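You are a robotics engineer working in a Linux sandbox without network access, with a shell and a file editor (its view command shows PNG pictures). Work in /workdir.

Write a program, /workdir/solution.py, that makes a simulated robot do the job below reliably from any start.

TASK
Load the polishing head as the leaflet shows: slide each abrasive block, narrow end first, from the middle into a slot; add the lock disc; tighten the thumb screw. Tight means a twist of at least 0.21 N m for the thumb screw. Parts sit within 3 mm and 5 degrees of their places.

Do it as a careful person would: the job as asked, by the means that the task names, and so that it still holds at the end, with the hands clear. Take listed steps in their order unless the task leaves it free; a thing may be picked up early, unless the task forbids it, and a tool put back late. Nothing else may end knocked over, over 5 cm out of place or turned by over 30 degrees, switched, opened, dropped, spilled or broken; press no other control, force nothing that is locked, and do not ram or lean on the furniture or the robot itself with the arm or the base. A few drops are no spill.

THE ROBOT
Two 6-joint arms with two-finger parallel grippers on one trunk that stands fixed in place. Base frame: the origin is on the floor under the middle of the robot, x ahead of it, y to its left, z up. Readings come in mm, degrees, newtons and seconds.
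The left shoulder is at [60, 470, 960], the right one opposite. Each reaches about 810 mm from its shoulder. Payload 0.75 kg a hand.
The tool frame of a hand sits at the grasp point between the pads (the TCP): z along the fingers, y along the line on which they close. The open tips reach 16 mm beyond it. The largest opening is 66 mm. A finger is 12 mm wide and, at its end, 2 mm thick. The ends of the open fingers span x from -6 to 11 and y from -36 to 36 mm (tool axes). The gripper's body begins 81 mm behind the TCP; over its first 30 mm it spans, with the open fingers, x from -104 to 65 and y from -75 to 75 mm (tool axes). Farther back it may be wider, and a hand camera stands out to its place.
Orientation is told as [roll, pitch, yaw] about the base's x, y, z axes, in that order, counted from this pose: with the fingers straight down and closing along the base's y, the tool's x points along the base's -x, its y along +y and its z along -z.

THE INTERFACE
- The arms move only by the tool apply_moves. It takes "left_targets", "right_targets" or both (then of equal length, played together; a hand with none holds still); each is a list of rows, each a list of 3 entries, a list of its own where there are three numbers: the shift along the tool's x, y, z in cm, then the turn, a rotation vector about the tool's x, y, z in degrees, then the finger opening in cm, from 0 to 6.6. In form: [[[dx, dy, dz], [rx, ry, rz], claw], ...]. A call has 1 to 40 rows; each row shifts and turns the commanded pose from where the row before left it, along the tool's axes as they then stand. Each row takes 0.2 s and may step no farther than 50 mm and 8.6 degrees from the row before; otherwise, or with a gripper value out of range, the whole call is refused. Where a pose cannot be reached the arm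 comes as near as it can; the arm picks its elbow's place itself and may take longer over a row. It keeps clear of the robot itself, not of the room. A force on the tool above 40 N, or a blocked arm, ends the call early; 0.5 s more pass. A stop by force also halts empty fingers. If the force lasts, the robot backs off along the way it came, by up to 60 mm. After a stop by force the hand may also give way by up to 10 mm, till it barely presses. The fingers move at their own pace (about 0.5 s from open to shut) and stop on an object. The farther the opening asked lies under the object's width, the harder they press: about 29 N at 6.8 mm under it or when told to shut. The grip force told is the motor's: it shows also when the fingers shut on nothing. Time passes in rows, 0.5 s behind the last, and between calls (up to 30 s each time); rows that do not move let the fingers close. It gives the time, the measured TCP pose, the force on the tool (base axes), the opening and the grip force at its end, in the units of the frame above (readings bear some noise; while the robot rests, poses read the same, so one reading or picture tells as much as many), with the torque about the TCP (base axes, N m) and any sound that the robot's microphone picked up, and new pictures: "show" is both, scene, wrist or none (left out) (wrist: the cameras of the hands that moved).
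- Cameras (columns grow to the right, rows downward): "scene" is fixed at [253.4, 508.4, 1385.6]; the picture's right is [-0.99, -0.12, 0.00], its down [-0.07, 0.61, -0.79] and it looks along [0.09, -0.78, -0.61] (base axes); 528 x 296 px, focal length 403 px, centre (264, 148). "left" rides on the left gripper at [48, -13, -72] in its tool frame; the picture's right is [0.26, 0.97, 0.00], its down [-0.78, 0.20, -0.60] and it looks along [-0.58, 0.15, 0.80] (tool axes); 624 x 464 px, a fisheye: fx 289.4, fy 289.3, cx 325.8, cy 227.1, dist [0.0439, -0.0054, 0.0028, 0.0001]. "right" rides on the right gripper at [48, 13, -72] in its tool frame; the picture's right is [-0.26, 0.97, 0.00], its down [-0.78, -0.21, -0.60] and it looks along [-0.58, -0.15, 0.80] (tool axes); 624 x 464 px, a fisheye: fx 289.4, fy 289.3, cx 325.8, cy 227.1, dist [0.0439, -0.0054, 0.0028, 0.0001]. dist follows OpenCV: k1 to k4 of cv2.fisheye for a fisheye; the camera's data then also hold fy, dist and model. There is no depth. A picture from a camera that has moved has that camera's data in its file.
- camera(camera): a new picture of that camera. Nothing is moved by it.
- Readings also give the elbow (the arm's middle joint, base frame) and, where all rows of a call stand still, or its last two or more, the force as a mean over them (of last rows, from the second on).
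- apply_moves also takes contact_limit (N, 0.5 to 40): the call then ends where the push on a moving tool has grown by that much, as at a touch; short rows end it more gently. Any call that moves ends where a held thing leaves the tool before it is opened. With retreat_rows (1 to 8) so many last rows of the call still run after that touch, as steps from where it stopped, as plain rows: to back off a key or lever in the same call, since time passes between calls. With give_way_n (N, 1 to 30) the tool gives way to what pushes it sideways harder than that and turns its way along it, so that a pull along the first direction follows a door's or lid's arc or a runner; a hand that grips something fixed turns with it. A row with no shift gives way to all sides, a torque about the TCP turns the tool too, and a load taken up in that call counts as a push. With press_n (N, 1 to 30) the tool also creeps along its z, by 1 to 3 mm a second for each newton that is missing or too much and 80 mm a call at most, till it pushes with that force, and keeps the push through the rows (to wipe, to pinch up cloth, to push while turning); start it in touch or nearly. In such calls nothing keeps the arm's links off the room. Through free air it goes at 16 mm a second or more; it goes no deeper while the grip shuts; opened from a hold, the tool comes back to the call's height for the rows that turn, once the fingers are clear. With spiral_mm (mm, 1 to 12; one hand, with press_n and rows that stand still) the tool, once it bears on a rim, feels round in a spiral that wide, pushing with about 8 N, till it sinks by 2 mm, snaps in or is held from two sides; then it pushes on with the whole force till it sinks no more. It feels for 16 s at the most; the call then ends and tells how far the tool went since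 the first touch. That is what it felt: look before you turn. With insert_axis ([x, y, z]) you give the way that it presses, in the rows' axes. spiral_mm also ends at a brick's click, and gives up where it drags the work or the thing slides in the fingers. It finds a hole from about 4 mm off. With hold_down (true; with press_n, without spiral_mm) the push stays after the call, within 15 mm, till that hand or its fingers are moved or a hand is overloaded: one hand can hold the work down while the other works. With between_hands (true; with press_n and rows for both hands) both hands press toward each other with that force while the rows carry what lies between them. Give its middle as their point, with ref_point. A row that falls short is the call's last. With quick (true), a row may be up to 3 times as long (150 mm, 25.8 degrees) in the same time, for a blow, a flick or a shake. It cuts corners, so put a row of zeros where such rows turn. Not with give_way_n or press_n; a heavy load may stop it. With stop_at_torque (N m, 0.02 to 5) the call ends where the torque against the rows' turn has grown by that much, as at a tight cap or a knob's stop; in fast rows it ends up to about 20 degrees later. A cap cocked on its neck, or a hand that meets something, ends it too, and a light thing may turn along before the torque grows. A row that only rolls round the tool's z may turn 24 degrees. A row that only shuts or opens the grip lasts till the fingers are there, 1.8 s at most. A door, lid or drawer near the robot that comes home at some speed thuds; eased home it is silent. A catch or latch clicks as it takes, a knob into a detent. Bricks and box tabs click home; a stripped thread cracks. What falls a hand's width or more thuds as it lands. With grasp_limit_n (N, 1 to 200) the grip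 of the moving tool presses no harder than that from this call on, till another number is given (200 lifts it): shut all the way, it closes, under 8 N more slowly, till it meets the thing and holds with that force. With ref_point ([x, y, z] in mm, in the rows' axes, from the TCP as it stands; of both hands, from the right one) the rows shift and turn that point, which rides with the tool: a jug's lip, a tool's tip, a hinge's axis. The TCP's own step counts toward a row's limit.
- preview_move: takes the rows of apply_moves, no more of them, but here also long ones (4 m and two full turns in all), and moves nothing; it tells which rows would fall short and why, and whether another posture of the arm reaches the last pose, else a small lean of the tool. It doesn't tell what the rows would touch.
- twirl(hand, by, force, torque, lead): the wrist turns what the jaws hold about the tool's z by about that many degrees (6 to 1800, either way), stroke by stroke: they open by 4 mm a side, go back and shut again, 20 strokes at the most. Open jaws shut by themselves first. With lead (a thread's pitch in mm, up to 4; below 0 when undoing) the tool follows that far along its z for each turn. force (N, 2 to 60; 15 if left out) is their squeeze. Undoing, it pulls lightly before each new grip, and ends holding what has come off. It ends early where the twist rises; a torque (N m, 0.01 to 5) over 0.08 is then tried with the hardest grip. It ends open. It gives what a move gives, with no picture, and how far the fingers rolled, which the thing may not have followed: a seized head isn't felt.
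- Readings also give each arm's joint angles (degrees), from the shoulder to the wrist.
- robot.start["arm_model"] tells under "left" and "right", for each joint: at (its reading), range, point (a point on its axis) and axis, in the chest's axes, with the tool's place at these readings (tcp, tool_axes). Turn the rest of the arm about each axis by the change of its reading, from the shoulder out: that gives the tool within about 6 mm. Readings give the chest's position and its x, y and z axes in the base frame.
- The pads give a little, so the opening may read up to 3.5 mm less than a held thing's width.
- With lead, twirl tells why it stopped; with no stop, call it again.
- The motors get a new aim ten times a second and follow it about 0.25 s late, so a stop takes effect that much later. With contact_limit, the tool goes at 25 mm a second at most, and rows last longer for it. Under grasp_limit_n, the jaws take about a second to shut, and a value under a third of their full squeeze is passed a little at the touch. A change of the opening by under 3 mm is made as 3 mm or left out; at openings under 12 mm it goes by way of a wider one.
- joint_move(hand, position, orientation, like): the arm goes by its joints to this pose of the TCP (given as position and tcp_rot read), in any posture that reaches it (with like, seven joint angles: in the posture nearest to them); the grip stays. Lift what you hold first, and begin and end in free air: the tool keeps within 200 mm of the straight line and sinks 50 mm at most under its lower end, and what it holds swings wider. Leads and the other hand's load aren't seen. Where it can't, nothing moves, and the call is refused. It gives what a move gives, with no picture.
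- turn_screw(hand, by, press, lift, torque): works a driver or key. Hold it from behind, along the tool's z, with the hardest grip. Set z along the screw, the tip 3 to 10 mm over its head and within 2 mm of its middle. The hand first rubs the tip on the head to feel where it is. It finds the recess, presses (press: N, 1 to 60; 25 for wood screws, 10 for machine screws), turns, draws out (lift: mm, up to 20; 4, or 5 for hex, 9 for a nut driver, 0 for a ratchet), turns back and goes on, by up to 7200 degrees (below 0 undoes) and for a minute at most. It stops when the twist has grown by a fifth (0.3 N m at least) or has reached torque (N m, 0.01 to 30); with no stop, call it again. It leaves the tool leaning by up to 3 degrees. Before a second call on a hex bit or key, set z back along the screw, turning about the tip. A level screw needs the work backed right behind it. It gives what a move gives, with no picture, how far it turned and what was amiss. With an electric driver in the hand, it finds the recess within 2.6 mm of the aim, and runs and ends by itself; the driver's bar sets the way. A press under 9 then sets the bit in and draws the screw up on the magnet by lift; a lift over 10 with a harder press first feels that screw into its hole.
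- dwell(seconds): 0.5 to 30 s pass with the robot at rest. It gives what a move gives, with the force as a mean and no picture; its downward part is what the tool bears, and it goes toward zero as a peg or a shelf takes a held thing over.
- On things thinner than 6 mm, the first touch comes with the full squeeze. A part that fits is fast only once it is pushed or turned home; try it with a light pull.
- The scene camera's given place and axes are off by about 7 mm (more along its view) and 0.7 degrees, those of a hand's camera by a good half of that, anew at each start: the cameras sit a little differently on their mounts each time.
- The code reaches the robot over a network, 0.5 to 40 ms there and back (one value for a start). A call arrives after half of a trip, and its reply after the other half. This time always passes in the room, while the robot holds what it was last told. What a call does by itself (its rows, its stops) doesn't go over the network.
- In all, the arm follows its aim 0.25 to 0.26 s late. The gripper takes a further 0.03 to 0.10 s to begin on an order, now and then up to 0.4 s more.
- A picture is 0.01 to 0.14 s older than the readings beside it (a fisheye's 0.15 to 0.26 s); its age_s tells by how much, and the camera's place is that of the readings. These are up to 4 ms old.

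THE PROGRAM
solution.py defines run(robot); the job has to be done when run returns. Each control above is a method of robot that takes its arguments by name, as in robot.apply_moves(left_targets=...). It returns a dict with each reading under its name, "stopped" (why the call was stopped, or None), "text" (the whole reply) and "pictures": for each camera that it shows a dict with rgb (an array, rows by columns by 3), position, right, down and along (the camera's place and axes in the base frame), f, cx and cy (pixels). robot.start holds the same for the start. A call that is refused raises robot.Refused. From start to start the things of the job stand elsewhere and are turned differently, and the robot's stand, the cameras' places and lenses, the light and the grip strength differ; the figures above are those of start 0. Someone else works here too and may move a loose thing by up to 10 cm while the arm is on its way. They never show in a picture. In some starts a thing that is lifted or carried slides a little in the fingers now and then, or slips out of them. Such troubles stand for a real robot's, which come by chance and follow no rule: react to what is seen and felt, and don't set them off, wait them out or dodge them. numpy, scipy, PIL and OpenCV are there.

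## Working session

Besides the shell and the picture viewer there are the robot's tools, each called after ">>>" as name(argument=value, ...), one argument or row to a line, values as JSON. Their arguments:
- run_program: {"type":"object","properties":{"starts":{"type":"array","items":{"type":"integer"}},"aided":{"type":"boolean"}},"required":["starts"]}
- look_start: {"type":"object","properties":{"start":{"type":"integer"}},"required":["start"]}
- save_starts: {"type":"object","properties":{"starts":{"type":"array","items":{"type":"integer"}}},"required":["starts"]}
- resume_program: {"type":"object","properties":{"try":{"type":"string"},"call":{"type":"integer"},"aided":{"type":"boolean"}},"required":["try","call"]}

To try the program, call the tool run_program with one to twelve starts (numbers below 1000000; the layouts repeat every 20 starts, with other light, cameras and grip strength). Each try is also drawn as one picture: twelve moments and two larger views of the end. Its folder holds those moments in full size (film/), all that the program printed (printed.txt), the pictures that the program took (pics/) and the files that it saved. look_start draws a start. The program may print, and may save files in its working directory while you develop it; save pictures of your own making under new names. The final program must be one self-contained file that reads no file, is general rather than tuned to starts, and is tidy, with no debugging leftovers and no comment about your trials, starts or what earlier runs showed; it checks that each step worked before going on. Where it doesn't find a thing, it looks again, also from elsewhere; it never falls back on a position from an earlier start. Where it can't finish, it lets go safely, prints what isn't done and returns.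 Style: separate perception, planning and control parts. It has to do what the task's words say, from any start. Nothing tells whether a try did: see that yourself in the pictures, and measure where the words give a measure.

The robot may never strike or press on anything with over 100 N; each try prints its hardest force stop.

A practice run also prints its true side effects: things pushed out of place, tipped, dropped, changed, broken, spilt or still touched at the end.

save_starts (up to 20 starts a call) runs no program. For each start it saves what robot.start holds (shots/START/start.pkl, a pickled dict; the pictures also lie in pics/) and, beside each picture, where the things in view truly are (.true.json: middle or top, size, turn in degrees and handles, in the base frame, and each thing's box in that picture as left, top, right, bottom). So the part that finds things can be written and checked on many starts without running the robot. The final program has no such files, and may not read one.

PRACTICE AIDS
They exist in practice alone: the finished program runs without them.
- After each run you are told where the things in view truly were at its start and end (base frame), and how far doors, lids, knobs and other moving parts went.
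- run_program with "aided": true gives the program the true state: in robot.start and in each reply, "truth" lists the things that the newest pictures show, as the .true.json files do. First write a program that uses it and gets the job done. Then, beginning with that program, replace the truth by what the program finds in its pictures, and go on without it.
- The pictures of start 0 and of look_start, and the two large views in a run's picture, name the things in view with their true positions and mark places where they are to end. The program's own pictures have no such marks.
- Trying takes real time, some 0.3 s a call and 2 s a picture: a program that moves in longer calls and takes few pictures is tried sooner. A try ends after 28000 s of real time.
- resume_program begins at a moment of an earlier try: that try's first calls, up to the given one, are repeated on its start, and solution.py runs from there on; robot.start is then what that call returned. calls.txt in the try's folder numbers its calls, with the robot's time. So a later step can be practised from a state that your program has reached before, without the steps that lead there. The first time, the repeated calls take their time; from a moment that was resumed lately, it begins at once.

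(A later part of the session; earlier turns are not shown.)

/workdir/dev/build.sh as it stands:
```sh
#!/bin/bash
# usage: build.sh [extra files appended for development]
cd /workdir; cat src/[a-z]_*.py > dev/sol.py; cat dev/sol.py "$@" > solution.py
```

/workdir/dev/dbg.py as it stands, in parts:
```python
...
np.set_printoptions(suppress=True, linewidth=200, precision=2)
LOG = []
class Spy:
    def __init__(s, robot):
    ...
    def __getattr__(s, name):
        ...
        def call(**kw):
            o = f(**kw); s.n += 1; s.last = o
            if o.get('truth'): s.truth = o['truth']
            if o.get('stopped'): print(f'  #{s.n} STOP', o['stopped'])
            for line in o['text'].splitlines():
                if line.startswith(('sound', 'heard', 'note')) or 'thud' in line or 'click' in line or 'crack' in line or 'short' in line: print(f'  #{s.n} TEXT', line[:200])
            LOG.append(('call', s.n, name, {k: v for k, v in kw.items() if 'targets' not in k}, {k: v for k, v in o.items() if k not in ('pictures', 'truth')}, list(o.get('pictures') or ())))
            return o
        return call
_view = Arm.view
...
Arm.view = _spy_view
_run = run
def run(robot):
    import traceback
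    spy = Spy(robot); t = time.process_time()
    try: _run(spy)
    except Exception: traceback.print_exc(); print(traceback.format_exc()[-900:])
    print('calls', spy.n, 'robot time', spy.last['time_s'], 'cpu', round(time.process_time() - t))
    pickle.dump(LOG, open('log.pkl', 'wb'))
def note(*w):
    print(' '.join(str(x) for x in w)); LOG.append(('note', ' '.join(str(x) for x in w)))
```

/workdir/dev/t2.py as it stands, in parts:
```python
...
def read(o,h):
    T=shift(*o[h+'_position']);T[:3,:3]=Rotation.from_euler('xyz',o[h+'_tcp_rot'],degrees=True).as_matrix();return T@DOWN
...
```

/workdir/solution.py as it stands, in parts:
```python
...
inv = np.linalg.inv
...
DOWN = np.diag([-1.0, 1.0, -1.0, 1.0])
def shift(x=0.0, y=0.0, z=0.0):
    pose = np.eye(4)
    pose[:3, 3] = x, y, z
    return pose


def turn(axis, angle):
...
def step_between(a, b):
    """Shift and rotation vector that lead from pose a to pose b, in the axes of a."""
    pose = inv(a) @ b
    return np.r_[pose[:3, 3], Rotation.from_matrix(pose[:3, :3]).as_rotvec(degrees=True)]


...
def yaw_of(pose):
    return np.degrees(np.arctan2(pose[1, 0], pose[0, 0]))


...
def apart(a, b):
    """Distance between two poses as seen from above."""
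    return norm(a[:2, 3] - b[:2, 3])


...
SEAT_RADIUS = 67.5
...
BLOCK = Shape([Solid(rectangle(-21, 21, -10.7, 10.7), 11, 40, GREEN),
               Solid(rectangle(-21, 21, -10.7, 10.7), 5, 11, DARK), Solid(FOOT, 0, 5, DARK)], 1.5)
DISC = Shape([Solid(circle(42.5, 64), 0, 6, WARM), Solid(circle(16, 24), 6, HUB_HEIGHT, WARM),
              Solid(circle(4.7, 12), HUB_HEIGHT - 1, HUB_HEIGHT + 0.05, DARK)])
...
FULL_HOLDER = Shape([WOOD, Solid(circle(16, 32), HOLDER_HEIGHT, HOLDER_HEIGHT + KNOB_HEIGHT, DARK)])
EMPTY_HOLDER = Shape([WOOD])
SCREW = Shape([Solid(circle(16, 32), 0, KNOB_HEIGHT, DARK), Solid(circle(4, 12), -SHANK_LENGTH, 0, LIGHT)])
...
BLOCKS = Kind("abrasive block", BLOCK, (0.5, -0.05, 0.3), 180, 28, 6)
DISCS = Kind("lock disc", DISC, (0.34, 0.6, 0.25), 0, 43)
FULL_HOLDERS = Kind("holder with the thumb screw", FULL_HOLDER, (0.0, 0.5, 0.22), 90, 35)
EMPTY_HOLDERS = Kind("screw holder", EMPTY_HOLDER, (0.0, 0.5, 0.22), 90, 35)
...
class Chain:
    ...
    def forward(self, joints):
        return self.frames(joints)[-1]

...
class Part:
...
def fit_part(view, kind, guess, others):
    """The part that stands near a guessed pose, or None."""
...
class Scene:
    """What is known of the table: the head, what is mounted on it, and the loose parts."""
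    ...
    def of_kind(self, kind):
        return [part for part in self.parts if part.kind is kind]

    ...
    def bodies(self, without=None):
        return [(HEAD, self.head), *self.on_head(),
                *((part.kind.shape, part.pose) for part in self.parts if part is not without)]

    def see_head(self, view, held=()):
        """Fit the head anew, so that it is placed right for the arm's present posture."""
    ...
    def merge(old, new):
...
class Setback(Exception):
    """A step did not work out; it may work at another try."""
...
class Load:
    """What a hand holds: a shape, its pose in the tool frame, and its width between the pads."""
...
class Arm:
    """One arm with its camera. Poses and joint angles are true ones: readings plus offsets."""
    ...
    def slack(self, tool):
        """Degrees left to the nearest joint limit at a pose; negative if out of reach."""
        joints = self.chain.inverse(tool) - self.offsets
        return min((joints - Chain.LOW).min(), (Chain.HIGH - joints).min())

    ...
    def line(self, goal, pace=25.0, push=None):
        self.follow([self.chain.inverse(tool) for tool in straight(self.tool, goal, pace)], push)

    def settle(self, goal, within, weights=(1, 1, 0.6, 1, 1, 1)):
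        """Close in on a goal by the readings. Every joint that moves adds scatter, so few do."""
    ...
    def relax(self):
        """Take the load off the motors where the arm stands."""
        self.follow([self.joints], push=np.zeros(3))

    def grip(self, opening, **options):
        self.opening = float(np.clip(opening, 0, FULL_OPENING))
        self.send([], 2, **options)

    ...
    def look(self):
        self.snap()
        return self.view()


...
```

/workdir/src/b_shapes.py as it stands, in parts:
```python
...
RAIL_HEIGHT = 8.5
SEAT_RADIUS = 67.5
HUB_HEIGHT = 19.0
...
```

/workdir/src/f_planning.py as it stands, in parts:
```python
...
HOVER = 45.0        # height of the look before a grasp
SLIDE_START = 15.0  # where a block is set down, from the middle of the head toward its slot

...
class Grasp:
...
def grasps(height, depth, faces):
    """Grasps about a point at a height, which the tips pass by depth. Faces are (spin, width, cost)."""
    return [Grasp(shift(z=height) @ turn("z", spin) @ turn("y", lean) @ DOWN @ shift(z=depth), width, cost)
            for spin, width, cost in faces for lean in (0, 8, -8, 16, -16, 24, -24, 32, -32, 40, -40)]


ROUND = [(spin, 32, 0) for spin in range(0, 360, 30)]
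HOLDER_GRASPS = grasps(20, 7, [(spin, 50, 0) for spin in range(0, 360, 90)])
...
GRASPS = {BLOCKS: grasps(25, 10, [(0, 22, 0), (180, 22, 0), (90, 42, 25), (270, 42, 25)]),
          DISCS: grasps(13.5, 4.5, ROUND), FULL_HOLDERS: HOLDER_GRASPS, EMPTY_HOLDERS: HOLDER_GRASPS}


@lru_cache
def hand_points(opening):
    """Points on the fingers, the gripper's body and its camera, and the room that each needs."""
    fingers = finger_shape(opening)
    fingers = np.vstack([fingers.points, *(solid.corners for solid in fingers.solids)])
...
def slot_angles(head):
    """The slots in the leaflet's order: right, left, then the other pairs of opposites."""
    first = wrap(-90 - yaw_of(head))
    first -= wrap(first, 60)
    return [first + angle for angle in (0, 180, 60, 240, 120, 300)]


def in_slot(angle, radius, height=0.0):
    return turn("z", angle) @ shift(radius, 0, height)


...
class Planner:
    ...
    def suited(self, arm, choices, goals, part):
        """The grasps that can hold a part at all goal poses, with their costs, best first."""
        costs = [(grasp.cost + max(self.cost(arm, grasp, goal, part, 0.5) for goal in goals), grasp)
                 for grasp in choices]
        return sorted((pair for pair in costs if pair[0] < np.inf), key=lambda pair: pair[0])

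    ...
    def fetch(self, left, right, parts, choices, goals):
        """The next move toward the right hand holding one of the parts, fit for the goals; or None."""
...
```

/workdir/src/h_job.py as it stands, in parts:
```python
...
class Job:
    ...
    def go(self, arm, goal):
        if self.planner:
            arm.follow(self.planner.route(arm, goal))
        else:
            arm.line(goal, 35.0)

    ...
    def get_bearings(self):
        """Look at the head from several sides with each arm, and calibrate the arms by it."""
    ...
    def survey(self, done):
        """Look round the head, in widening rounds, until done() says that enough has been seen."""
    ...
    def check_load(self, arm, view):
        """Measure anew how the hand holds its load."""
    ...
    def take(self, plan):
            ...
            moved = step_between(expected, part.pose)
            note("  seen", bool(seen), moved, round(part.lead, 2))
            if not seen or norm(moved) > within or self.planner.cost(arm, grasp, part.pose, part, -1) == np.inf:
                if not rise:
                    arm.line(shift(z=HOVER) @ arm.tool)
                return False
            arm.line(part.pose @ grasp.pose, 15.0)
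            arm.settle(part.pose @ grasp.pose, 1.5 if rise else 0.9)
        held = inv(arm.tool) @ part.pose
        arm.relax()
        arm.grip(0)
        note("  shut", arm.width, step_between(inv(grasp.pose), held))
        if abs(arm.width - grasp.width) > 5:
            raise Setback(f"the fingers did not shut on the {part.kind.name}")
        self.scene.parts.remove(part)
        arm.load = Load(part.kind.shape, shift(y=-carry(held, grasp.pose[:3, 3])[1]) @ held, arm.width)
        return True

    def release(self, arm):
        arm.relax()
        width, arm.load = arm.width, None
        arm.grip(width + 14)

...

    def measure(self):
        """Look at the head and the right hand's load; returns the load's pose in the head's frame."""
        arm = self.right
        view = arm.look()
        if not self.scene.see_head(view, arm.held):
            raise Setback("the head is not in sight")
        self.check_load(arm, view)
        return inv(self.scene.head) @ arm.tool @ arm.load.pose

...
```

```bash
cd /workdir; python - <<'E'
import re
p='src/f_planning.py';s=open(p).read()
s=s.replace("SLIDE_START = 15.0  # where a block is set down, from the middle of the head toward its slot",
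"SLIDE_START = 19.0  # where a block is set down, from the middle of the head toward its slot")
s=s.replace('''          DISCS: grasps(13.5, 4.5, ROUND), FULL_HOLDERS: HOLDER_GRASPS, EMPTY_HOLDERS: HOLDER_GRASPS}
''','''          DISCS: grasps(13.5, 4.5, ROUND), FULL_HOLDERS: HOLDER_GRASPS, EMPTY_HOLDERS: HOLDER_GRASPS}

# The open hand astride a block, with one fingertip low on its wide end.
PUSHES = [Grasp(shift(-21, 0, 13) @ turn("x", side) @ turn("y", -back) @ shift(x=31) @ turn("z", spin) @ DOWN, 46,
                20 * (back < 0))
          for spin in (90, 270) for side in range(-32, 33, 8) for back in range(-4, 40, 7)]
''')
open(p,'w').write(s)

p='src/h_job.py';s=open(p).read()
s=s.replace('''        held = inv(arm.tool) @ part.pose
        arm.relax()
        arm.grip(0)
''','''        arm.grip(0)
        held = inv(arm.tool) @ part.pose
''')
i=s.index("    def measure(self):")
s=s[:i]+'''    def measure(self, arm):
        """Look at the head and the arm's load; returns the load's pose in the head's frame."""
        view = self.look_at_head(arm)
        self.check_load(arm, view)
        return inv(self.scene.head) @ arm.tool @ arm.load.pose

    def look_at_head(self, arm):
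        view = arm.look()
        if not self.scene.see_head(view, arm.held):
            raise Setback("the head is not in sight")
        return view

    def tool_for(self, arm, place):
        """The tool's pose that puts the arm's load at a place in the head's frame."""
        tool = self.scene.head @ place @ inv(arm.load.pose)
        if arm.slack(tool) < -1.5:
            raise Setback("the part lies in the fingers so that its place is out of reach")
        return tool

    def align(self, arm, place, within):
        """Bring the load to a place in the head's frame, by sight."""
        for _ in range(5):
            goal = self.tool_for(arm, place)
            arm.line(goal, 8.0)
            arm.settle(goal, 0.7 * min(within[:2]))
            miss = step_between(place, self.measure(arm))
            note("  aligned", miss)
            if (np.abs(miss) < within).all():
                return
        raise Setback("the part could not be lined up")

    def locate(self, part, view):
        """Where a part stands on the head, in the head's frame."""
        seen = fit_part(view, part.kind, part.pose, self.scene.bodies(part))
        if seen is None:
            raise Setback(f"the {part.kind.name} is not where it should be")
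        self.scene.merge(part, seen)
        return inv(self.scene.head) @ part.pose

    # ---- the steps ----

    def place_block(self, angle):
        """Stand a block in the middle of the head, with its narrow end toward a slot."""
        arm, place = self.right, in_slot(angle, SLIDE_START)
        block = self.fetch(BLOCKS, GRASPS[BLOCKS], [place]).part
        self.go(arm, self.tool_for(arm, shift(z=16) @ place))
        note("  above", step_between(place, self.measure(arm)))
        self.align(arm, shift(z=4) @ place, (2, 1.5, 3, 2, 2, 3))
        arm.line(self.tool_for(arm, shift(z=-2.5) @ place), 3.0, push=(0, 0, 0))
        note("  down", step_between(place, inv(self.scene.head) @ arm.tool @ arm.load.pose))
        self.release(arm)
        block.pose, block.lead = self.scene.head @ place, 1.0
        self.scene.parts.append(block)
        arm.line(shift(z=HOVER) @ arm.tool, 15.0)
        return block

    def slide_home(self, block, angle):
        """Push a block that stands before or in its slot up to the stop."""
        arm = self.right
        radius = apart(block.pose, self.scene.head)
        pushes = self.planner.suited(arm, PUSHES, [self.scene.head @ in_slot(angle, r)
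                                                   for r in (radius - 5, SEAT_RADIUS + 3)], block)
        if not pushes:
            raise Setback("the slot is out of reach")
        push = pushes[0][1]
        note("  push", pushes[0][0], step_between(np.eye(4), push.pose @ DOWN))

        def tool_at(radius, height=0.0):
            return self.scene.head @ in_slot(angle, radius, height) @ push.pose

        self.go(arm, tool_at(radius - 5, 35))
        arm.grip(push.opening)
        for beyond in (2, 5, 8, None):
            miss = step_between(in_slot(angle, SEAT_RADIUS), self.locate(block, self.look_at_head(arm)))
            note("  block", miss)
            if miss[0] > -1:
                break
            if beyond is None or abs(miss[1]) > 4 or abs(miss[5]) > 10:
                raise Setback("the block did not slide home")
            arm.line(tool_at(SEAT_RADIUS + miss[0] - 5, 2), 12.0)
            arm.settle(tool_at(SEAT_RADIUS + miss[0] - 5, 2), 1.5)
            arm.line(tool_at(SEAT_RADIUS + beyond, -1), 5.0, push=(0, 0, 0))
            note("  pushed", step_between(in_slot(angle, SEAT_RADIUS), inv(self.scene.head) @ arm.tool @ inv(push.pose)), arm.reply["right_force"])
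            arm.line(tool_at(SEAT_RADIUS - 6), 5.0)
            arm.line(tool_at(SEAT_RADIUS - 6, 35), 12.0)
        self.scene.parts.remove(block)
        self.scene.mounted.append((BLOCK, in_slot(angle, SEAT_RADIUS)))

    def load_block(self, angle):
        self.slide_home(self.place_block(angle), angle)

    def add_disc(self):
        arm = self.right
        self.fetch(DISCS, GRASPS[DISCS], [np.eye(4)])


def run(robot):
    job = Job(robot)
    job.get_bearings()
    job.survey(lambda: len(job.scene.parts) >= 8)
    for angle in slot_angles(job.scene.head):
        job.load_block(angle)
'''
open(p,'w').write(s)

p='dev/dbg.py';s=open(p).read()
s=s.replace("""            return o
        return call""","""            if JOB: STATES[s.n - 1] = PENDING[0]
            return o
        def outer(**kw):
            if JOB: PENDING[0] = dump(JOB[0])
            return call(**kw)
        return outer""")
s=s.replace("LOG = []\n","""LOG = []; JOB = []; STATES = {}; PENDING = [None]
SHAPES = dict(BLOCK=BLOCK, DISC=DISC, FULL_HOLDER=FULL_HOLDER, EMPTY_HOLDER=EMPTY_HOLDER, SCREW=SCREW)
KINDS = {k.name: k for k in globals().copy().values() if isinstance(k, Kind)}
def sname(shape): return [k for k, v in SHAPES.items() if v is shape][0]
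def dump(job):
    if job.scene is None: return None
    S = job.scene
    d = dict(working=job.working and job.working.hand, head=S.head, table=S.table, mounted=[(sname(a), b) for a, b in S.mounted],
             parts=[(p.kind.name, p.pose, p.lead) for p in S.parts], kinds=[k.name for k in S.kinds], places=list(S.places))
    for a in (job.left, job.right):
        d[a.hand] = dict(offsets=a.offsets, mount=a.mount, opening=a.opening, friction=dict(vars(a.friction)), lens=dict(vars(a.lens)), command=a.command,
                         load=a.load and (sname(a.load.shape), a.load.pose, a.load.width))
    return pickle.dumps(d)
def restore(robot, blob):
    d = pickle.loads(blob)
    pics = robot.start.setdefault('pictures', {})
    for h in ('left', 'right'):
        if not pics.get(h): pics[h] = dict(f=289.4, fy=289.3, cx=325.8, cy=227.1, dist=[0, 0, 0, 0], rgb=np.ones((464, 624, 3), 'uint8'))
    job = Job(robot); S = job.scene = Scene(d['head']); job.planner = Planner(S)
    S.table = d['table']; S.mounted = [(SHAPES[a], b) for a, b in d['mounted']]; S.parts = [Part(KINDS[a], b, c) for a, b, c in d['parts']]
    S.kinds = [KINDS[k] for k in d['kinds']]; S.places = d['places']
    for a in (job.left, job.right):
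        e = d[a.hand]; a.offsets, a.mount, a.opening, a.command = e['offsets'], e['mount'], e['opening'], e['command']
        vars(a.friction).update(e['friction']); vars(a.lens).update(e['lens'])
        a.load = e['load'] and Load(SHAPES[e['load'][0]], *e['load'][1:])
        if d['working'] == a.hand: job.working = a
    return job
_init = Job.__init__
def _spy_init(self, robot):
    _init(self, robot); JOB[:] = [self]
Job.__init__ = _spy_init
""")
s=s.replace("""    try: _run(spy)
""","""    try: globals().get('trial', _run)(spy)
""")
s=s.replace("""    pickle.dump(LOG, open('log.pkl', 'wb'))""","""    STATES[spy.n] = dump(JOB[0]); pickle.dump(LOG, open('log.pkl', 'wb')); pickle.dump(STATES, open('states.pkl', 'wb'))""")
s=s.replace("""    print(' '.join(str(x) for x in w)); LOG""","""    print(JOB[0].right.robot.n, ' '.join(str(x) for x in w)); LOG""")
s=s.replace("except Exception: traceback.print_exc(); print(traceback.format_exc()[-900:])","except Exception: print(traceback.format_exc()[-1200:])")
open(p,'w').write(s)
E
cat > dev/resume.sh <<'E'
#!/bin/bash
# usage: resume.sh RUN CALL trialfile
cd /workdir; python - "$1" "$2" > dev/state.py <<'P'
import pickle,sys
print('STATE =',repr(pickle.load(open(f'/workdir/runs/{sys.argv[1]}/states.pkl','rb'))[int(sys.argv[2])]))
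P
dev/build.sh dev/dbg.py dev/state.py "$3"
E
chmod +x dev/resume.sh; dev/build.sh dev/dbg.py; python -c "import runpy;runpy.run_path('solution.py')"
```

```text
(no output)
```

>>> run_program(
  starts=[8],
  aided=true,
)

```text
start 8: the program ran to its end; ended at 154 s after 62 calls; force stops 0; side effects: none; picture: runs/010_start8/film.png
truly, at the start (base frame, mm): abrasive block middle [317.0, 148.0, 740.0], turned -74.0 degrees; abrasive block middle [288.0, 64.0, 740.0], turned 50.0 degrees; abrasive block middle [299.0, -23.0, 740.0], turned 96.0 degrees; abrasive block middle [296.0, -140.0, 740.0], turned 14.0 degrees; abrasive block middle [317.0, -274.0, 740.0], turned -173.0 degrees; abrasive block middle [389.0, -294.0, 740.0], turned 36.0 degrees; lock disc middle [404.0, 53.0, 729.0], turned -91.0 degrees; thumb screw middle [449.0, 155.0, 744.0], turned -92.0 degrees; screw holder middle [449.0, 155.0, 734.0], turned -89.0 degrees; polishing head middle [475.0, -110.0, 746.0], turned -90.0 degrees; laid stone strip middle [553.0, 102.0, 728.0], turned 44.0 degrees; laid stone strip middle [566.0, 154.0, 728.0], turned -46.0 degrees; laid stone strip middle [577.0, 101.0, 728.0], turned 44.0 degrees; laid stone strip middle [555.0, 207.0, 728.0], turned 44.0 degrees; laid stone strip middle [590.0, 153.0, 728.0], turned -46.0 degrees; laid stone strip middle [601.0, 101.0, 728.0], turned 44.0 degrees
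truly, at the end (base frame, mm): abrasive block middle [317.0, 148.0, 740.0], turned -74.0 degrees; abrasive block middle [288.0, 64.0, 740.0], turned 50.0 degrees; abrasive block middle [299.0, -23.0, 740.0], turned 96.0 degrees; abrasive block middle [296.0, -140.0, 740.0], turned 14.0 degrees; abrasive block middle [317.0, -274.0, 740.0], turned -173.0 degrees; abrasive block middle [476.0, -177.0, 784.0], turned -90.0 degrees; lock disc middle [404.0, 53.0, 729.0], turned -91.0 degrees; thumb screw middle [449.0, 155.0, 744.0], turned -92.0 degrees; polishing head middle [475.0, -110.0, 746.0], turned -90.0 degrees; leaflet middle [759.0, -145.0, 853.0], turned -90.0 degrees; laid stone strip middle [553.0, 102.0, 728.0], turned 44.0 degrees; laid stone strip middle [577.0, 101.0, 728.0], turned 44.0 degrees; laid stone strip middle [601.0, 101.0, 728.0], turned 44.0 degrees; laid stone strip middle [624.0, 100.0, 728.0], turned 44.0 degrees; laid stone strip middle [648.0, 100.0, 728.0], turned 44.0 degrees; screw holder middle [449.0, 155.0, 734.0], turned -89.0 degrees
26 calibrated {'right': array([ 1.03,  0.34, -0.17, -2.93, -1.54, -0.47]), 'left': array([-0.68,  0.48, -0.06,  2.28, -1.97,  1.16])} [ 480.31 -109.98  760.78] 30.03025733673283
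34 take right abrasive block [ 395.85 -295.62  715.69] 36 lead 0.12 spin 0 lean 0 False
37   seen True [-0.57  2.2   1.03  0.72 -0.06  0.31] 0.41
39   seen True [ 0.19  0.17 -0.01  0.15  0.23  0.17] 0.5
41   shut 21.1 [ 0.24  0.06  0.15 -0.02  0.05 -0.22]
44   held [-0.57  0.33 -2.14 -0.5  -0.16  0.06] 0.77 151 21.1
44   above [-0.22 -0.01  7.87 -0.35 -0.78  0.04]
48   held [-0.02 -0.05  0.23 -0.17 -0.1  -0.09] 0.76 144 21.1
48   aligned [ 0.32 -0.12 -0.22 -0.53 -0.32 -0.15]
49   down [-1.25  1.75  1.79  0.07  0.19 -0.11]
52   push 1.5046352307297366 [ 9.96  0.   14.62 -2.36 -2.36 89.98]
55   block [-48.84   0.38  -0.38  -0.35  -0.05  -0.1 ]
59   pushed [-0.47 -2.09 -5.01 -0.12  0.03  0.05] [10.6, 8.5, -3.9]
Traceback (most recent call last):
  File "solution.py", line 1388, in run
    try: globals().get('trial', _run)(spy)
         ~~~~~~~~~~~~~~~~~~~~~~~~~~~~^^^^^
  File "solution.py", line 1324, in run
    job.load_block(angle)
    ~~~~~~~~~~~~~~^^^^^^^
  File "solution.py", line 1312, in load_block
    self.slide_home(self.place_block(angle), angle)
    ~~~~~~~~~~~~~~~^^^^^^^^^^^^^^^^^^^^^^^^^^^^^^^^
  File "solution.py", line 1296, in slide_home
    miss = step_between(in_slot(angle, SEAT_RADIUS), self.locate(block, self.look_at_head(arm)))
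                                                     ~~~~~~~~~~~^^^^^^^^^^^^^^^^^^^^^^^^^^^^^^^
  File "solution.py", line 1258, in locate
    raise Setback(f"the {part.kind.name} is not where it should be")
<run_path>.Setback: the abrasive block is not where it should be

calls 62 robot time 154.3 cpu 14
```

```bash
cd /workdir; python - <<'E'
p='src/h_job.py';s=open(p).read()
s=s.replace('''            arm.line(tool_at(SEAT_RADIUS - 6), 5.0)
''','''            block.pose = self.scene.head @ in_slot(angle, SEAT_RADIUS - 1)
            arm.line(tool_at(SEAT_RADIUS - 6), 5.0)
''')
open(p,'w').write(s)
p='dev/dbg.py';s=open(p).read()
s=s.replace("_run = run\n","""_follow = Arm.follow
def _spy_follow(self, path, push=None, **kw):
    a = self.tool
    try: return _follow(self, path, push, **kw)
    finally:
        if len(path): LOG.append(('move', self.robot.n, self.hand, a, self.chain.forward(path[-1]), self.tool, push, dict(vars(self.friction))))
Arm.follow = _spy_follow
_see = Scene.see_head
def _spy_see(self, view, held=()):
    a = self.head; r = _see(self, view, held); LOG.append(('head', view.n, a, self.head)); return r
Scene.see_head = _spy_see
_run = run
""")
open(p,'w').write(s)
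E
cat > dev/trace.py <<'E'
from util import *
import sys
run=sys.argv[1];a=int(sys.argv[2]) if len(sys.argv)>2 else 0;b=int(sys.argv[3]) if len(sys.argv)>3 else 9999
n=0;C={}
for l in load(run):
    if l[0]=='call': n=l[1];C=l
    if not a<=n<=b: continue
    if l[0]=='note': print(n,l[1])
    if l[0]=='call' and l[2]!='apply_moves': print(n,l[2],l[3],l[4]['text'][:300])
    if l[0]=='move':
        _,_,hand,s,g,t,push,fr=l
        print(n,'      move',hand[0],g[:3,3]-s[:3,3],'miss',t[:3,3]-g[:3,3],g[:3,:3]@step_between(g,t)[3:],'F',C[4][hand+'_force'],'' if push is None else 'push')
    if l[0]=='head': print(n,'      head',l[3][:3,3],l[2][:3,:3]@step_between(l[2],l[3])[:3],l[2][:3,:3]@step_between(l[2],l[3])[3:])
E
dev/build.sh dev/dbg.py; python -c "import runpy;runpy.run_path('solution.py')"
```

```text
(no output)
```

>>> run_program(
  starts=[8],
  aided=true,
)

```text
start 8: the program ran to its end; ended at 517 s after 228 calls; force stops 0; side effects: none; picture: runs/011_start8/film.png
truly, at the start (base frame, mm): abrasive block middle [317.0, 148.0, 740.0], turned -74.0 degrees; abrasive block middle [288.0, 64.0, 740.0], turned 50.0 degrees; abrasive block middle [299.0, -23.0, 740.0], turned 96.0 degrees; abrasive block middle [296.0, -140.0, 740.0], turned 14.0 degrees; abrasive block middle [317.0, -274.0, 740.0], turned -173.0 degrees; abrasive block middle [389.0, -294.0, 740.0], turned 36.0 degrees; lock disc middle [404.0, 53.0, 729.0], turned -91.0 degrees; thumb screw middle [449.0, 155.0, 744.0], turned -92.0 degrees; screw holder middle [449.0, 155.0, 734.0], turned -89.0 degrees; polishing head middle [475.0, -110.0, 746.0], turned -90.0 degrees; laid stone strip middle [553.0, 102.0, 728.0], turned 44.0 degrees; laid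 stone strip middle [566.0, 154.0, 728.0], turned -46.0 degrees; laid stone strip middle [577.0, 101.0, 728.0], turned 44.0 degrees; laid stone strip middle [555.0, 207.0, 728.0], turned 44.0 degrees; laid stone strip middle [590.0, 153.0, 728.0], turned -46.0 degrees; laid stone strip middle [601.0, 101.0, 728.0], turned 44.0 degrees
truly, at the end (base frame, mm): abrasive block middle [418.0, -144.0, 784.0], turned -150.0 degrees; abrasive block middle [532.0, -76.0, 784.0], turned 30.0 degrees; abrasive block middle [533.0, -143.0, 784.0], turned -30.0 degrees; abrasive block middle [476.0, -44.0, 784.0], turned 90.0 degrees; abrasive block middle [418.0, -76.0, 784.0], turned 150.0 degrees; abrasive block middle [475.0, -176.0, 784.0], turned -90.0 degrees; lock disc middle [404.0, 53.0, 729.0], turned -91.0 degrees; thumb screw middle [449.0, 155.0, 744.0], turned -92.0 degrees; polishing head middle [475.0, -110.0, 746.0], turned -90.0 degrees; laid stone strip middle [553.0, 102.0, 728.0], turned 44.0 degrees; laid stone strip middle [577.0, 101.0, 728.0], turned 44.0 degrees; screw holder middle [449.0, 155.0, 734.0], turned -89.0 degrees; laid stone strip middle [601.0, 101.0, 728.0], turned 44.0 degrees; leaflet middle [759.0, -145.0, 853.0], turned -90.0 degrees; laid stone strip middle [624.0, 100.0, 728.0], turned 44.0 degrees; laid stone strip middle [566.0, 154.0, 728.0], turned -46.0 degrees
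96  0.   14.62 -2.36 -2.36 89.98]
134   block [-49.45  -2.02  -0.51  -0.06   0.21   0.01]
138   pushed [-0.61 -1.47  0.89 -0.38  0.38  0.01] [10.2, 9.4, -3.9]
141   block [-0.97 -0.25 -2.36  0.19  0.83  0.18]
141 take right abrasive block [292.46  63.81 716.95] 51 lead 0.25 spin 180 lean 16 False
145   seen True [-0.48  0.37 -0.12 -0.34 -0.41 -0.39] 0.41
148   seen True [-0.13 -0.22  0.65 -0.08 -0.05 -0.51] 0.47
152   shut 21.1 [ 0.95 -0.18  0.41 -0.11 -0.34  0.3 ]
154   held [-0.84 -0.2  -0.15 -0.25  0.02 -0.21] 0.64 144 21.1
154   above [-1.15  0.79 17.25 -0.06  0.12  0.05]
158   held [-0.04 -0.04  0.1  -0.01  0.23 -0.09] 0.67 145 21.1
158   aligned [ 0.42 -0.62  0.16  0.23  0.3  -0.13]
159   down [ 2.72  1.37  0.35  0.42 -0.4  -0.01]
162   push 5.106770488480472 [ 9.53  0.   18.38 -7.85 -7.85 89.75]
165   block [-44.72   2.98  -0.84   0.27   0.07   2.06]
168   pushed [-0.95  0.   -4.15 -0.6   0.73  0.  ] [-16.9, -13.0, 2.4]
171   block [-0.76  1.45 -2.27  0.    0.71  0.18]
171 take left abrasive block [322.01 148.89 715.87] -74 lead 0.12 spin 0 lean 0 [291.79 -31.25]
176   seen True [ 1.43 -0.22  0.11 -0.59  0.41  0.02] 0.41
179   seen True [-0.05 -0.2   1.08  0.52  0.07  0.22] 0.48
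181   shut 21.1 [-0.13  0.34 -0.09  0.02 -0.11 -0.24]
183   held [ 0.1   0.21  0.64  0.23  0.22 -0.05] 0.78 160 21.1
184   down [-0.49  0.68 -1.94 -0.23 -0.21 -0.11]
188 take right abrasive block [293.06 -31.64 717.63] -74 lead 0.63 spin 180 lean 0 False
193   seen True [ 0.29 -1.19 -0.91 -0.63 -0.23  0.21] 0.74
195   seen False [ 0. -0.  0. -0. -0.  0.] 0.74
196 take right abrasive block [291.99 -32.24 716.73] -74 lead 0.74 spin 180 lean 0 False
199   seen True [ 0.11  0.36  0.29  0.38 -0.04 -0.23] 0.83
204   seen True [-0.06 -0.4  -0.03 -0.24 -0.12  0.19] 0.79
207   shut 21.1 [-0.06  1.05 -0.31  0.31  0.04  0.06]
209   held [ 0.16 -0.22  0.83  0.11 -0.54 -0.08] 0.57 162 21.1
209   above [ 0.69  0.14 16.71  0.05 -0.16  0.03]
211   held [-0.13 -0.02 -0.41 -0.15  0.13  0.1 ] 0.62 161 21.1
211   aligned [ 0.45  0.07 -1.71 -0.18  0.    0.09]
212   down [-0.21  0.05  0.29 -0.09 -0.08 -0.21]
215   push 1.5061592455773503 [ 9.96  0.   14.62 -2.36 -2.36 89.98]
218   block [-47.58   0.36  -0.33  -0.26  -0.09   0.  ]
220   pushed [-0.52  0.11  1.12  0.05  0.44  0.05] [8.1, 6.7, -3.4]
223   block [-1.01  0.99 -2.41  0.12  0.59  0.04]
225   pushed [ 0.1   0.49  1.32  0.04  0.81 -0.14] [11.2, 6.8, -3.6]
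228   block [-0.82  0.88 -2.37  0.09  0.47  0.14]
calls 228 robot time 516.6 cpu 31
```

```bash
cd /workdir/dev; OMP_NUM_THREADS=1 python trace.py 011_start8 34 141 | cut -c1-170
```

```text
34 take right abrasive block [ 395.77 -295.25  715.45] 36 lead 0.16 spin 0 lean 0 False
35       move r [ 129.27 -104.68 -151.51] miss [0.78 0.58 0.28] [-0.15 -0.16  0.01] F [0.6, 1.0, 2.6] 
37   seen True [-0.85  1.78  1.48  0.66  0.03  0.32] 0.39
38       move r [ -2.3    0.54 -43.19] miss [0.97 0.71 1.06] [ 0.16 -0.13 -0.5 ] F [1.6, 1.9, 2.9] 
39   seen True [ 0.    0.36 -0.3   0.11  0.14 -0.03] 0.54
40       move r [-1.04 -0.32 -1.16] miss [1.11 0.65 0.74] [ 0.15 -0.17  0.22] F [-5.7, -3.5, 2.0] 
41       move r [-1.13 -0.55 -0.75] miss [ 0.31  0.02 -0.37] [-0.06  0.17 -0.  ] F [-2.2, -1.7, 2.5] 
42   shut 21.1 [-0.25  0.02  0.48 -0.14 -0.25  0.4 ]
44       move r [ 86.02 164.57  59.63] miss [-0.79 -2.55 -5.14] [-0.48  0.54 -0.15] F [2.1, 0.0, 2.0] 
45       head [ 479.36 -111.11  760.62] [-0.86 -0.97  0.36] [ 0.01  0.04 -0.  ]
45   held [-0.4   0.2   0.98 -0.65  0.41 -0.22] 0.77 143 21.1
45   above [ 1.39  0.04 11.37 -1.15 -0.08 -0.37]
46       move r [-0.31  1.37 -7.38] miss [-0.58  0.65  0.28] [-0.04  0.06 -0.28] F [0.8, 0.2, 2.5] 
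47       head [ 479.33 -110.91  760.67] [-0.04  0.21  0.05] [-0.02  0.03  0.04]
47   held [-0.16 -0.03  0.61 -0.42 -0.05 -0.01] 0.77 148 21.1
47   aligned [-0.59 -0.7   0.62 -0.45 -0.07 -0.32]
48       move r [ 0.6  -0.61 -7.13] miss [0.74 0.87 4.01] [ 0.2  -0.03  0.32] F [2.6, 2.4, 9.5] push
48   down [-0.91  0.74  1.51  0.03  0.2   0.32]
49       move r [0. 0. 0.] miss [-0.   0.1 -0. ] [ 0. -0. -0.] F [3.6, 2.4, 1.9] push
51       move r [ 0. -0. 45.] miss [-1.62 -1.8  -6.16] [-0.39  0.45  0.25] F [0.8, 0.2, -5.1] 
51   push 1.5033275880093573 [ 9.96  0.   14.62 -2.36 -2.36 89.98]
52       move r [ 1.35 -3.34 -3.66] miss [1.4  1.18 3.55] [ 0.44 -0.7  -0.2 ] F [1.1, 0.4, 3.6] 
54       head [ 479.58 -110.46  760.11] [ 0.26  0.45 -0.56] [ 0.1  -0.1  -0.04]
54   block [-49.53   0.28  -0.59  -0.41  -0.01   0.54]
55       move r [  0.3    1.02 -34.33] miss [-0.5   0.23 -0.54] [ 0.01  0.25 -0.07] F [-0.1, 0.2, 2.4] 
56       move r [  0.58 -56.75  -2.55] miss [-1.25  2.4  -2.83] [-0.12  0.46  0.75] F [10.7, 9.0, -4.9] push
56   pushed [-0.36 -1.5  -3.85 -0.46 -0.12  0.75] [10.7, 9.0, -4.9]
57       move r [1.24 5.6  3.84] miss [-0.57 -1.03  0.47] [-0.19  0.23  0.12] F [-8.6, -5.9, 1.0] 
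58       move r [ 0.55  0.98 34.53] miss [-0.33  0.3  -3.15] [0.03 0.37 0.21] F [2.4, 1.3, -5.3] 
59       head [ 479.9  -110.14  760.67] [0.31 0.31 0.55] [-0.13  0.23 -0.  ]
59   block [-0.79  0.74 -0.78  0.04  0.27  0.68]
59 take right abrasive block [ 301.04 -140.51  715.71] 15 lead 0.29 spin 0 lean 0 False
60       move r [-178.42   41.1   -31.07] miss [-0.01  0.43  1.73] [ 0.14 -0.23 -0.15] F [0.4, 0.8, 3.4] 
62   seen True [-1.13 -0.13  1.56  0.55 -0.03 -0.73] 0.64
63       move r [ -0.71  -0.99 -44.87] miss [ 0.77 -0.28  0.64] [-0.05 -0.2   0.61] F [-0.5, 1.0, 3.9] 
64   seen True [ 0.23  0.37  0.02  0.13 -0.01  0.  ] 0.76
65       move r [-0.63  0.76 -0.52] miss [0.72 1.89 0.78] [ 0.09  0.02 -0.21] F [-3.8, -6.4, 3.4] 
66       move r [-0.71 -1.86 -0.84] miss [ 0.09  0.01 -0.26] [ 0.16  0.05 -0.16] F [4.3, 4.6, -1.2] 
67   shut 21.1 [-0.05  0.24  0.31  0.1  -0.11  0.1 ]
68       move r [179.71  49.8   59.36] miss [ 0.22 -1.63 -2.78] [-0.29 -0.04 -0.2 ] F [-0.8, 0.5, 1.6] 
69       head [ 479.02 -111.03  760.79] [-0.87 -0.89  0.13] [ 0.   -0.06  0.08]
69   held [-0.37  0.23  1.2  -0.62  1.03 -0.27] 0.68 145 21.1
69   above [-1.29 -0.76 14.07 -0.5   1.33 -0.55]
70       move r [ -0.68   0.97 -10.07] miss [-0.21  0.53 -0.33] [-0.15  0.3  -0.25] F [-0.8, 0.0, 1.5] 
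71       head [ 479.07 -110.66  760.81] [0.04 0.37 0.02] [0.19 0.08 0.07]
71   held [-0.1  -0.04  0.22 -0.11  0.01 -0.18] 0.62 145 21.1
71   aligned [-0.06  0.27 -0.39  0.11  0.35 -0.5 ]
72       move r [ 0.22 -0.   -6.11] miss [ 0.11 -0.17  3.91] [-0.28  0.03 -0.08] F [-4.1, -2.4, 6.4] push
72   down [-0.22 -0.09  1.41  0.03  0.27 -0.08]
73       move r [0. 0. 0.] miss [-0.83 -0.68  0.09] [-0.21  0.2   0.19] F [-7.2, -6.5, -0.4] push
75       move r [ 0.  0. 45.] miss [-0.9  -0.94 -3.86] [-0.37  0.56  0.11] F [2.6, 1.2, -5.0] 
75   push 4.197062324705995 [ 9.96  0.23 14.61 -8.64  3.93 90.03]
76       move r [-0.09  5.1  -6.3 ] miss [0.57 0.13 3.77] [ 0.27 -0.44  0.05] F [1.0, 1.2, 3.7] 
78       head [ 479.21 -111.03  760.29] [ 0.15 -0.37 -0.52] [ 0.01 -0.03 -0.17]
78   block [-49.39   0.03  -0.17  -0.33   0.24   0.25]
79       move r [  0.08  -1.4  -36.73] miss [-0.03 -1.2   0.69] [0.03 0.25 0.08] F [1.2, 1.5, 3.1] 
80       move r [-0.03 57.6  -3.53] miss [ 0.59 -2.43 -3.19] [-0.38  0.17 -0.1 ] F [-12.0, -13.9, 2.9] push
80   pushed [-0.54 -0.54 -4.12  0.17  0.38 -0.1 ] [-12.0, -13.9, 2.9]
81       move r [-0.58 -5.57  4.17] miss [-0.81  0.68 -3.83] [-0.08  0.09 -0.08] F [13.1, 14.4, -4.3] 
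82       move r [ 0.92 -0.78 38.83] miss [-0.88 -0.12 -1.13] [-0.03  0.14 -0.1 ] F [0.3, 1.7, -5.1] 
83       head [ 479.42 -111.    761.07] [0.21 0.03 0.78] [ 0.22 -0.07 -0.08]
83   block [-0.75 -0.71 -1.09 -0.17  0.44  0.16]
83 take right abrasive block [304.52 -22.33 716.43] 96 lead 0.26 spin 180 lean 0 False
85       move r [-173.79   17.41  -32.87] miss [0.97 0.09 1.55] [ 0.49 -0.36  0.24] F [1.1, 0.5, 2.5] 
87   seen True [-1.49  0.89  0.73 -0.52 -0.18  0.65] 0.51
88       move r [ -1.63  -1.52 -45.32] miss [ 0.71 -0.47  0.29] [-0.15  0.13 -0.18] F [1.1, 1.2, 2.3] 
89   seen True [-0.23  0.41  0.18 -0.08 -0.17 -0.18] 0.53
90       move r [-1.01  0.24  0.09] miss [-0.08  0.92  1.23] [-0.22  0.09 -0.09] F [6.8, 9.0, -4.3] 
91       move r [ 0.06 -0.86 -1.32] miss [-0.36 -0.05 -1.11] [ 0.15 -0.13  0.04] F [4.3, 5.9, -1.6] 
92   shut 21.1 [-0.02 -0.34  1.2   0.17 -0.1  -0.04]
94       move r [193.06 -96.48  59.64] miss [-1.31  0.39 -2.31] [0.02 0.09 0.48] F [0.8, 0.8, 2.2] 
95       head [ 479.04 -110.76  760.28] [-0.38  0.24 -0.8 ] [-0.24 -0.09  0.13]
95   held [ 0.44 -0.36 -0.48  0.22 -0.26 -0.29] 0.65 161 21.1
95   above [-0.35 -0.88 13.73  0.36  0.03  0.06]
96       move r [ 0.78  0.69 -9.73] miss [-0.82 -1.95 -2.07] [-0.47  0.22 -0.18] F [-10.6, -8.7, 1.7] 
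97       move r [0.92 2.01 1.75] miss [2.22 1.45 2.11] [ 0.24 -0.52 -0.22] F [4.8, 3.0, -1.6] 
98       move r [-2.3  -1.49 -1.8 ] miss [-1.5  -0.3  -0.63] [-0.06  0.3  -0.1 ] F [7.8, 6.3, -1.9] 
99       move r [1.49 0.3  0.63] miss [-0.01 -0.48  0.72] [-0.06  0.13 -0.07] F [-1.0, -0.9, -1.7] 
100       head [ 479.01 -110.8   760.31] [-0.03 -0.04  0.04] [ 0.07 -0.09 -0.1 ]
100   held [ 0.04  0.02  0.03  0.03 -0.12 -0.06] 0.6 161 21.1
100   aligned [ 0.3  -0.2   0.78 -0.3  -0.04 -0.07]
101       move r [-0.18  0.28 -7.28] miss [0.29 0.09 4.21] [-0.15 -0.07 -0.05] F [-6.0, -4.6, 5.4] push
101   down [ 0.24  0.21  1.71 -0.1  -0.13 -0.05]
102       move r [0. 0. 0.] miss [ 0.39  1.09 -0.02] [ 0.31 -0.07 -0.01] F [8.9, 6.9, -1.8] push
104       move r [ 0.  0. 45.] miss [ 0.06 -0.31  0.1 ] [ 0.07 -0.01 -0.08] F [2.5, 1.5, -3.9] 
104   push 1.4779905302059733 [ 9.96  0.   14.62 -2.36 -2.36 89.98]
105       move r [  4.58  -2.95 -11.59] miss [0.81 1.   1.21] [ 0.04  0.1  -0.01] F [0.5, 0.3, 3.8] 
107       head [ 479.38 -110.58  760.37] [0.37 0.22 0.06] [-0.26  0.06 -0.02]
107   block [-48.34   2.18  -0.72   0.07   0.24   0.4 ]
108       move r [  0.15  -0.5  -31.92] miss [-0.77  0.29 -0.42] [0.22 0.27 0.21] F [-0.6, -0.8, 2.3] 
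109       move r [ 48.69 -27.97  -2.56] miss [-2.14  2.02 -1.59] [-0.34  0.26 -0.2 ] F [-15.5, -8.6, 2.2] push
109   pushed [-0.87  0.61 -2.57 -0.42  0.05 -0.2 ] [-15.5, -8.6, 2.2]
110       move r [-4.79  1.98  2.58] miss [ 0.41  0.34 -0.62] [-0.2  -0.16 -0.12] F [16.9, 10.8, -3.8] 
111       move r [-0.41 -0.31 35.62] miss [-0.02 -0.39 -1.15] [-0.2   0.14  0.14] F [0.8, 1.5, -4.1] 
112       head [ 479.15 -110.22  760.42] [-0.23  0.36  0.04] [-0.12  0.05  0.11]
112   block [-0.69  0.91 -1.01  0.07  0.24 -0.12]
112 take right abrasive block [ 322.27 -278.71  715.96] -173 lead 0.25 spin 180 lean 0 False
113       move r [-219.05 -132.17  -33.21] miss [0.08 0.64 2.31] [ 0.58 -0.6  -0.1 ] F [1.5, 0.1, 3.0] 
115   seen True [-0.27 -4.12  1.56  0.32  0.46 -0.65] 0.6
116       move r [ -0.2    3.73 -45.35] miss [-0.71 -1.41 -0.41] [-0.25  0.23  0.1 ] F [-3.4, -5.3, 3.6] 
117       move r [ 0.72  1.37 -0.02] miss [0.55 0.82 0.01] [ 0.26 -0.05 -0.01] F [2.0, 2.4, -4.3] 
118   seen True [-0.28  0.01 -0.33 -0.44 -0.15  0.17] 0.69
119       move r [-0.33 -0.87 -0.01] miss [0.4  0.64 0.1 ] [ 0.02 -0.1  -0.08] F [2.3, 2.2, -4.8] 
120   shut 21.1 [-0.02  0.51  0.12  0.1   0.09 -0.01]
121       move r [140.53 173.5   59.19] miss [-1.06 -2.12 -3.24] [-0.42  0.12 -0.17] F [0.4, 0.1, 2.3] 
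122       head [ 479.69 -111.07  760.42] [ 0.54 -0.85  0.  ] [ 0.21 -0.02 -0.01]
122   held [ 0.85 -0.38  1.3   0.51 -0.83  0.16] 0.76 148 21.1
122   above [ 1.64  1.7  13.82  1.13 -0.65 -0.  ]
123       move r [ 2.    0.5  -9.82] miss [-0.08 -0.56 -1.37] [-0.31  0.27 -0.31] F [1.7, 2.5, 0.6] 
124       move r [0.11 0.56 1.42] miss [0.97 1.15 3.11] [ 0.5  -0.36 -0.02] F [11.3, 9.8, -4.7] 
125       move r [-0.96 -1.16 -3.15] miss [-1.5  -1.23 -2.21] [-0.41  0.4   0.1 ] F [-9.1, -8.4, 1.3] 
126       move r [1.44 1.31 2.22] miss [-0.07  0.12 -0.2 ] [-0.08  0.11 -0.02] F [1.9, 1.8, -5.5] 
127       head [ 479.75 -110.9   760.71] [0.06 0.18 0.29] [ 0.13 -0.02  0.04]
127   held [-0.08  0.04 -0.11  0.06  0.1   0.08] 0.7 144 21.1
127   aligned [ 0.01  0.1  -0.4   0.41 -0.02  0.12]
128       move r [ 0.01  0.01 -6.11] miss [1.74 1.41 3.85] [ 0.21 -0.22  0.04] F [6.2, 5.0, 6.7] push
128   down [-0.82 -2.16  1.34 -0.29  0.08  0.04]
129       move r [0. 0. 0.] miss [0.01 0.34 0.21] [ 0.09 -0.05 -0.1 ] F [0.8, 0.9, -2.3] push
131       move r [ 0. -0. 45.] miss [-0.06 -0.82 -0.68] [-0.08 -0.06  0.13] F [0.4, 0.7, -4.8] 
131   push 1.545688913579795 [ 9.96  0.   14.62 -2.36 -2.36 89.98]
132       move r [ -6.58   2.68 -10.24] miss [ 1.23 -0.08  1.75] [ 0.05 -0.05  0.57] F [-3.6, -2.8, 2.6] 
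134       head [ 479.49 -111.07  760.35] [-0.25 -0.17 -0.36] [ 0.05  0.14 -0.16]
134   block [-49.45  -2.02  -0.51  -0.06   0.21   0.01]
135       move r [ -1.13  -0.75 -34.57] miss [1.56 1.77 1.87] [ 0.14 -0.31 -0.36] F [-0.2, 0.7, 2.4] 
136       move r [-1.57 -1.72 -1.95] miss [-1.26 -1.34 -2.51] [-0.02  0.2  -0.25] F [1.0, 0.8, -1.4] 
137       move r [1.31 1.22 2.61] miss [-0.38 -0.24  1.77] [-0.24  0.18 -0.2 ] F [-5.9, -4.9, -1.6] 
138       move r [-48.54  28.57  -4.56] miss [ 2.87 -0.08  1.82] [ 0.14 -0.52  0.01] F [10.2, 9.4, -3.9] push
138   pushed [-0.61 -1.47  0.89 -0.38  0.38  0.01] [10.2, 9.4, -3.9]
139       move r [ 4.06 -3.93 -0.85] miss [-0.11  0.92  0.17] [ 0.15 -0.64  0.01] F [-3.6, -1.7, 1.7] 
140       move r [ 0.19 -1.05 34.83] miss [-1.15 -1.59 -2.21] [-0.23  0.18  0.17] F [0.2, 1.0, -4.3] 
141       head [ 479.62 -110.83  761.7 ] [0.13 0.24 1.35] [ 0.56  0.35 -0.05]
141   block [-0.97 -0.25 -2.36  0.19  0.83  0.18]
141 take right abrasive block [292.46  63.81 716.95] 51 lead 0.25 spin 180 lean 16 False
```

View /workdir/runs/011_start8/film.png

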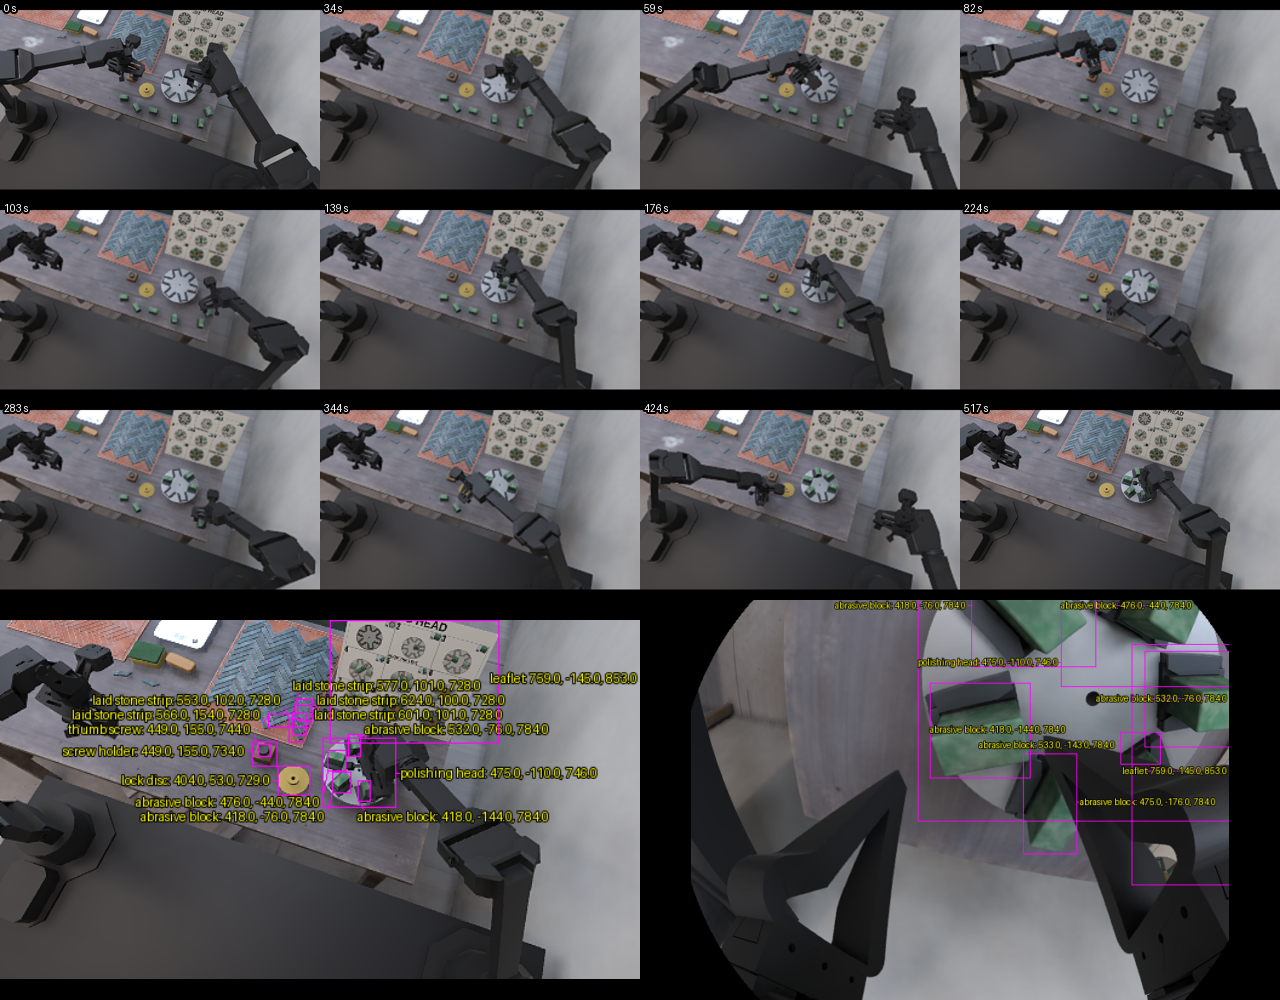

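```bash
cd /workdir; sed -i 's/^SEAT_RADIUS = 67.5/SEAT_RADIUS = 66.5/' src/b_shapes.py; sed -i 's/if miss\[0\] > -1:/if miss[0] > -0.7:/; s/for beyond in (2, 5, 8, None)/for beyond in (3, 6, 9, None)/; s/shift(z=-2.5) @ place/shift(z=-1.5) @ place/' src/h_job.py
cat > dev/tr1.py <<'E'
def bearing(arm, pose): return np.degrees(np.arctan2(*(pose[:3, 3] - arm.chain.shoulder)[1::-1]))
def trial(robot):
    self = restore(robot, STATE); arm = self.right
    disc = self.scene.of_kind(DISCS)[0]
    place = turn("z", yaw_of(disc.pose) - bearing(arm, disc.pose) + bearing(arm, self.scene.head) - yaw_of(self.scene.head))
    self.fetch(DISCS, GRASPS[DISCS], [place])
    self.go(arm, self.tool_for(arm, shift(z=55) @ place))
    note("  above", step_between(place, self.measure(arm)))
    for height, within in ((46, 1.2), (25, 1.2), (9, 0.8), (2.5, 0.7)):
        self.align(arm, shift(z=height) @ place, (within, within, 2, 1.5, 1.5, 180))
    arm.line(self.tool_for(arm, shift(z=-2) @ place), 3.0, push=(0, 0, 0))
    note("  down", step_between(place, self.measure(arm)))
    self.release(arm)
    disc.pose = self.scene.head @ place
    self.scene.parts.append(disc)
    note("disc", step_between(place, self.locate(disc, self.look_at_head(arm))))
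    arm.line(shift(z=HOVER) @ arm.tool, 15.0)
    note("disc", step_between(place, self.locate(disc, self.look_at_head(arm))))
E
dev/resume.sh 011_start8 228 dev/tr1.py; python -c "import runpy;runpy.run_path('solution.py')"
```

```text
(no output)
```

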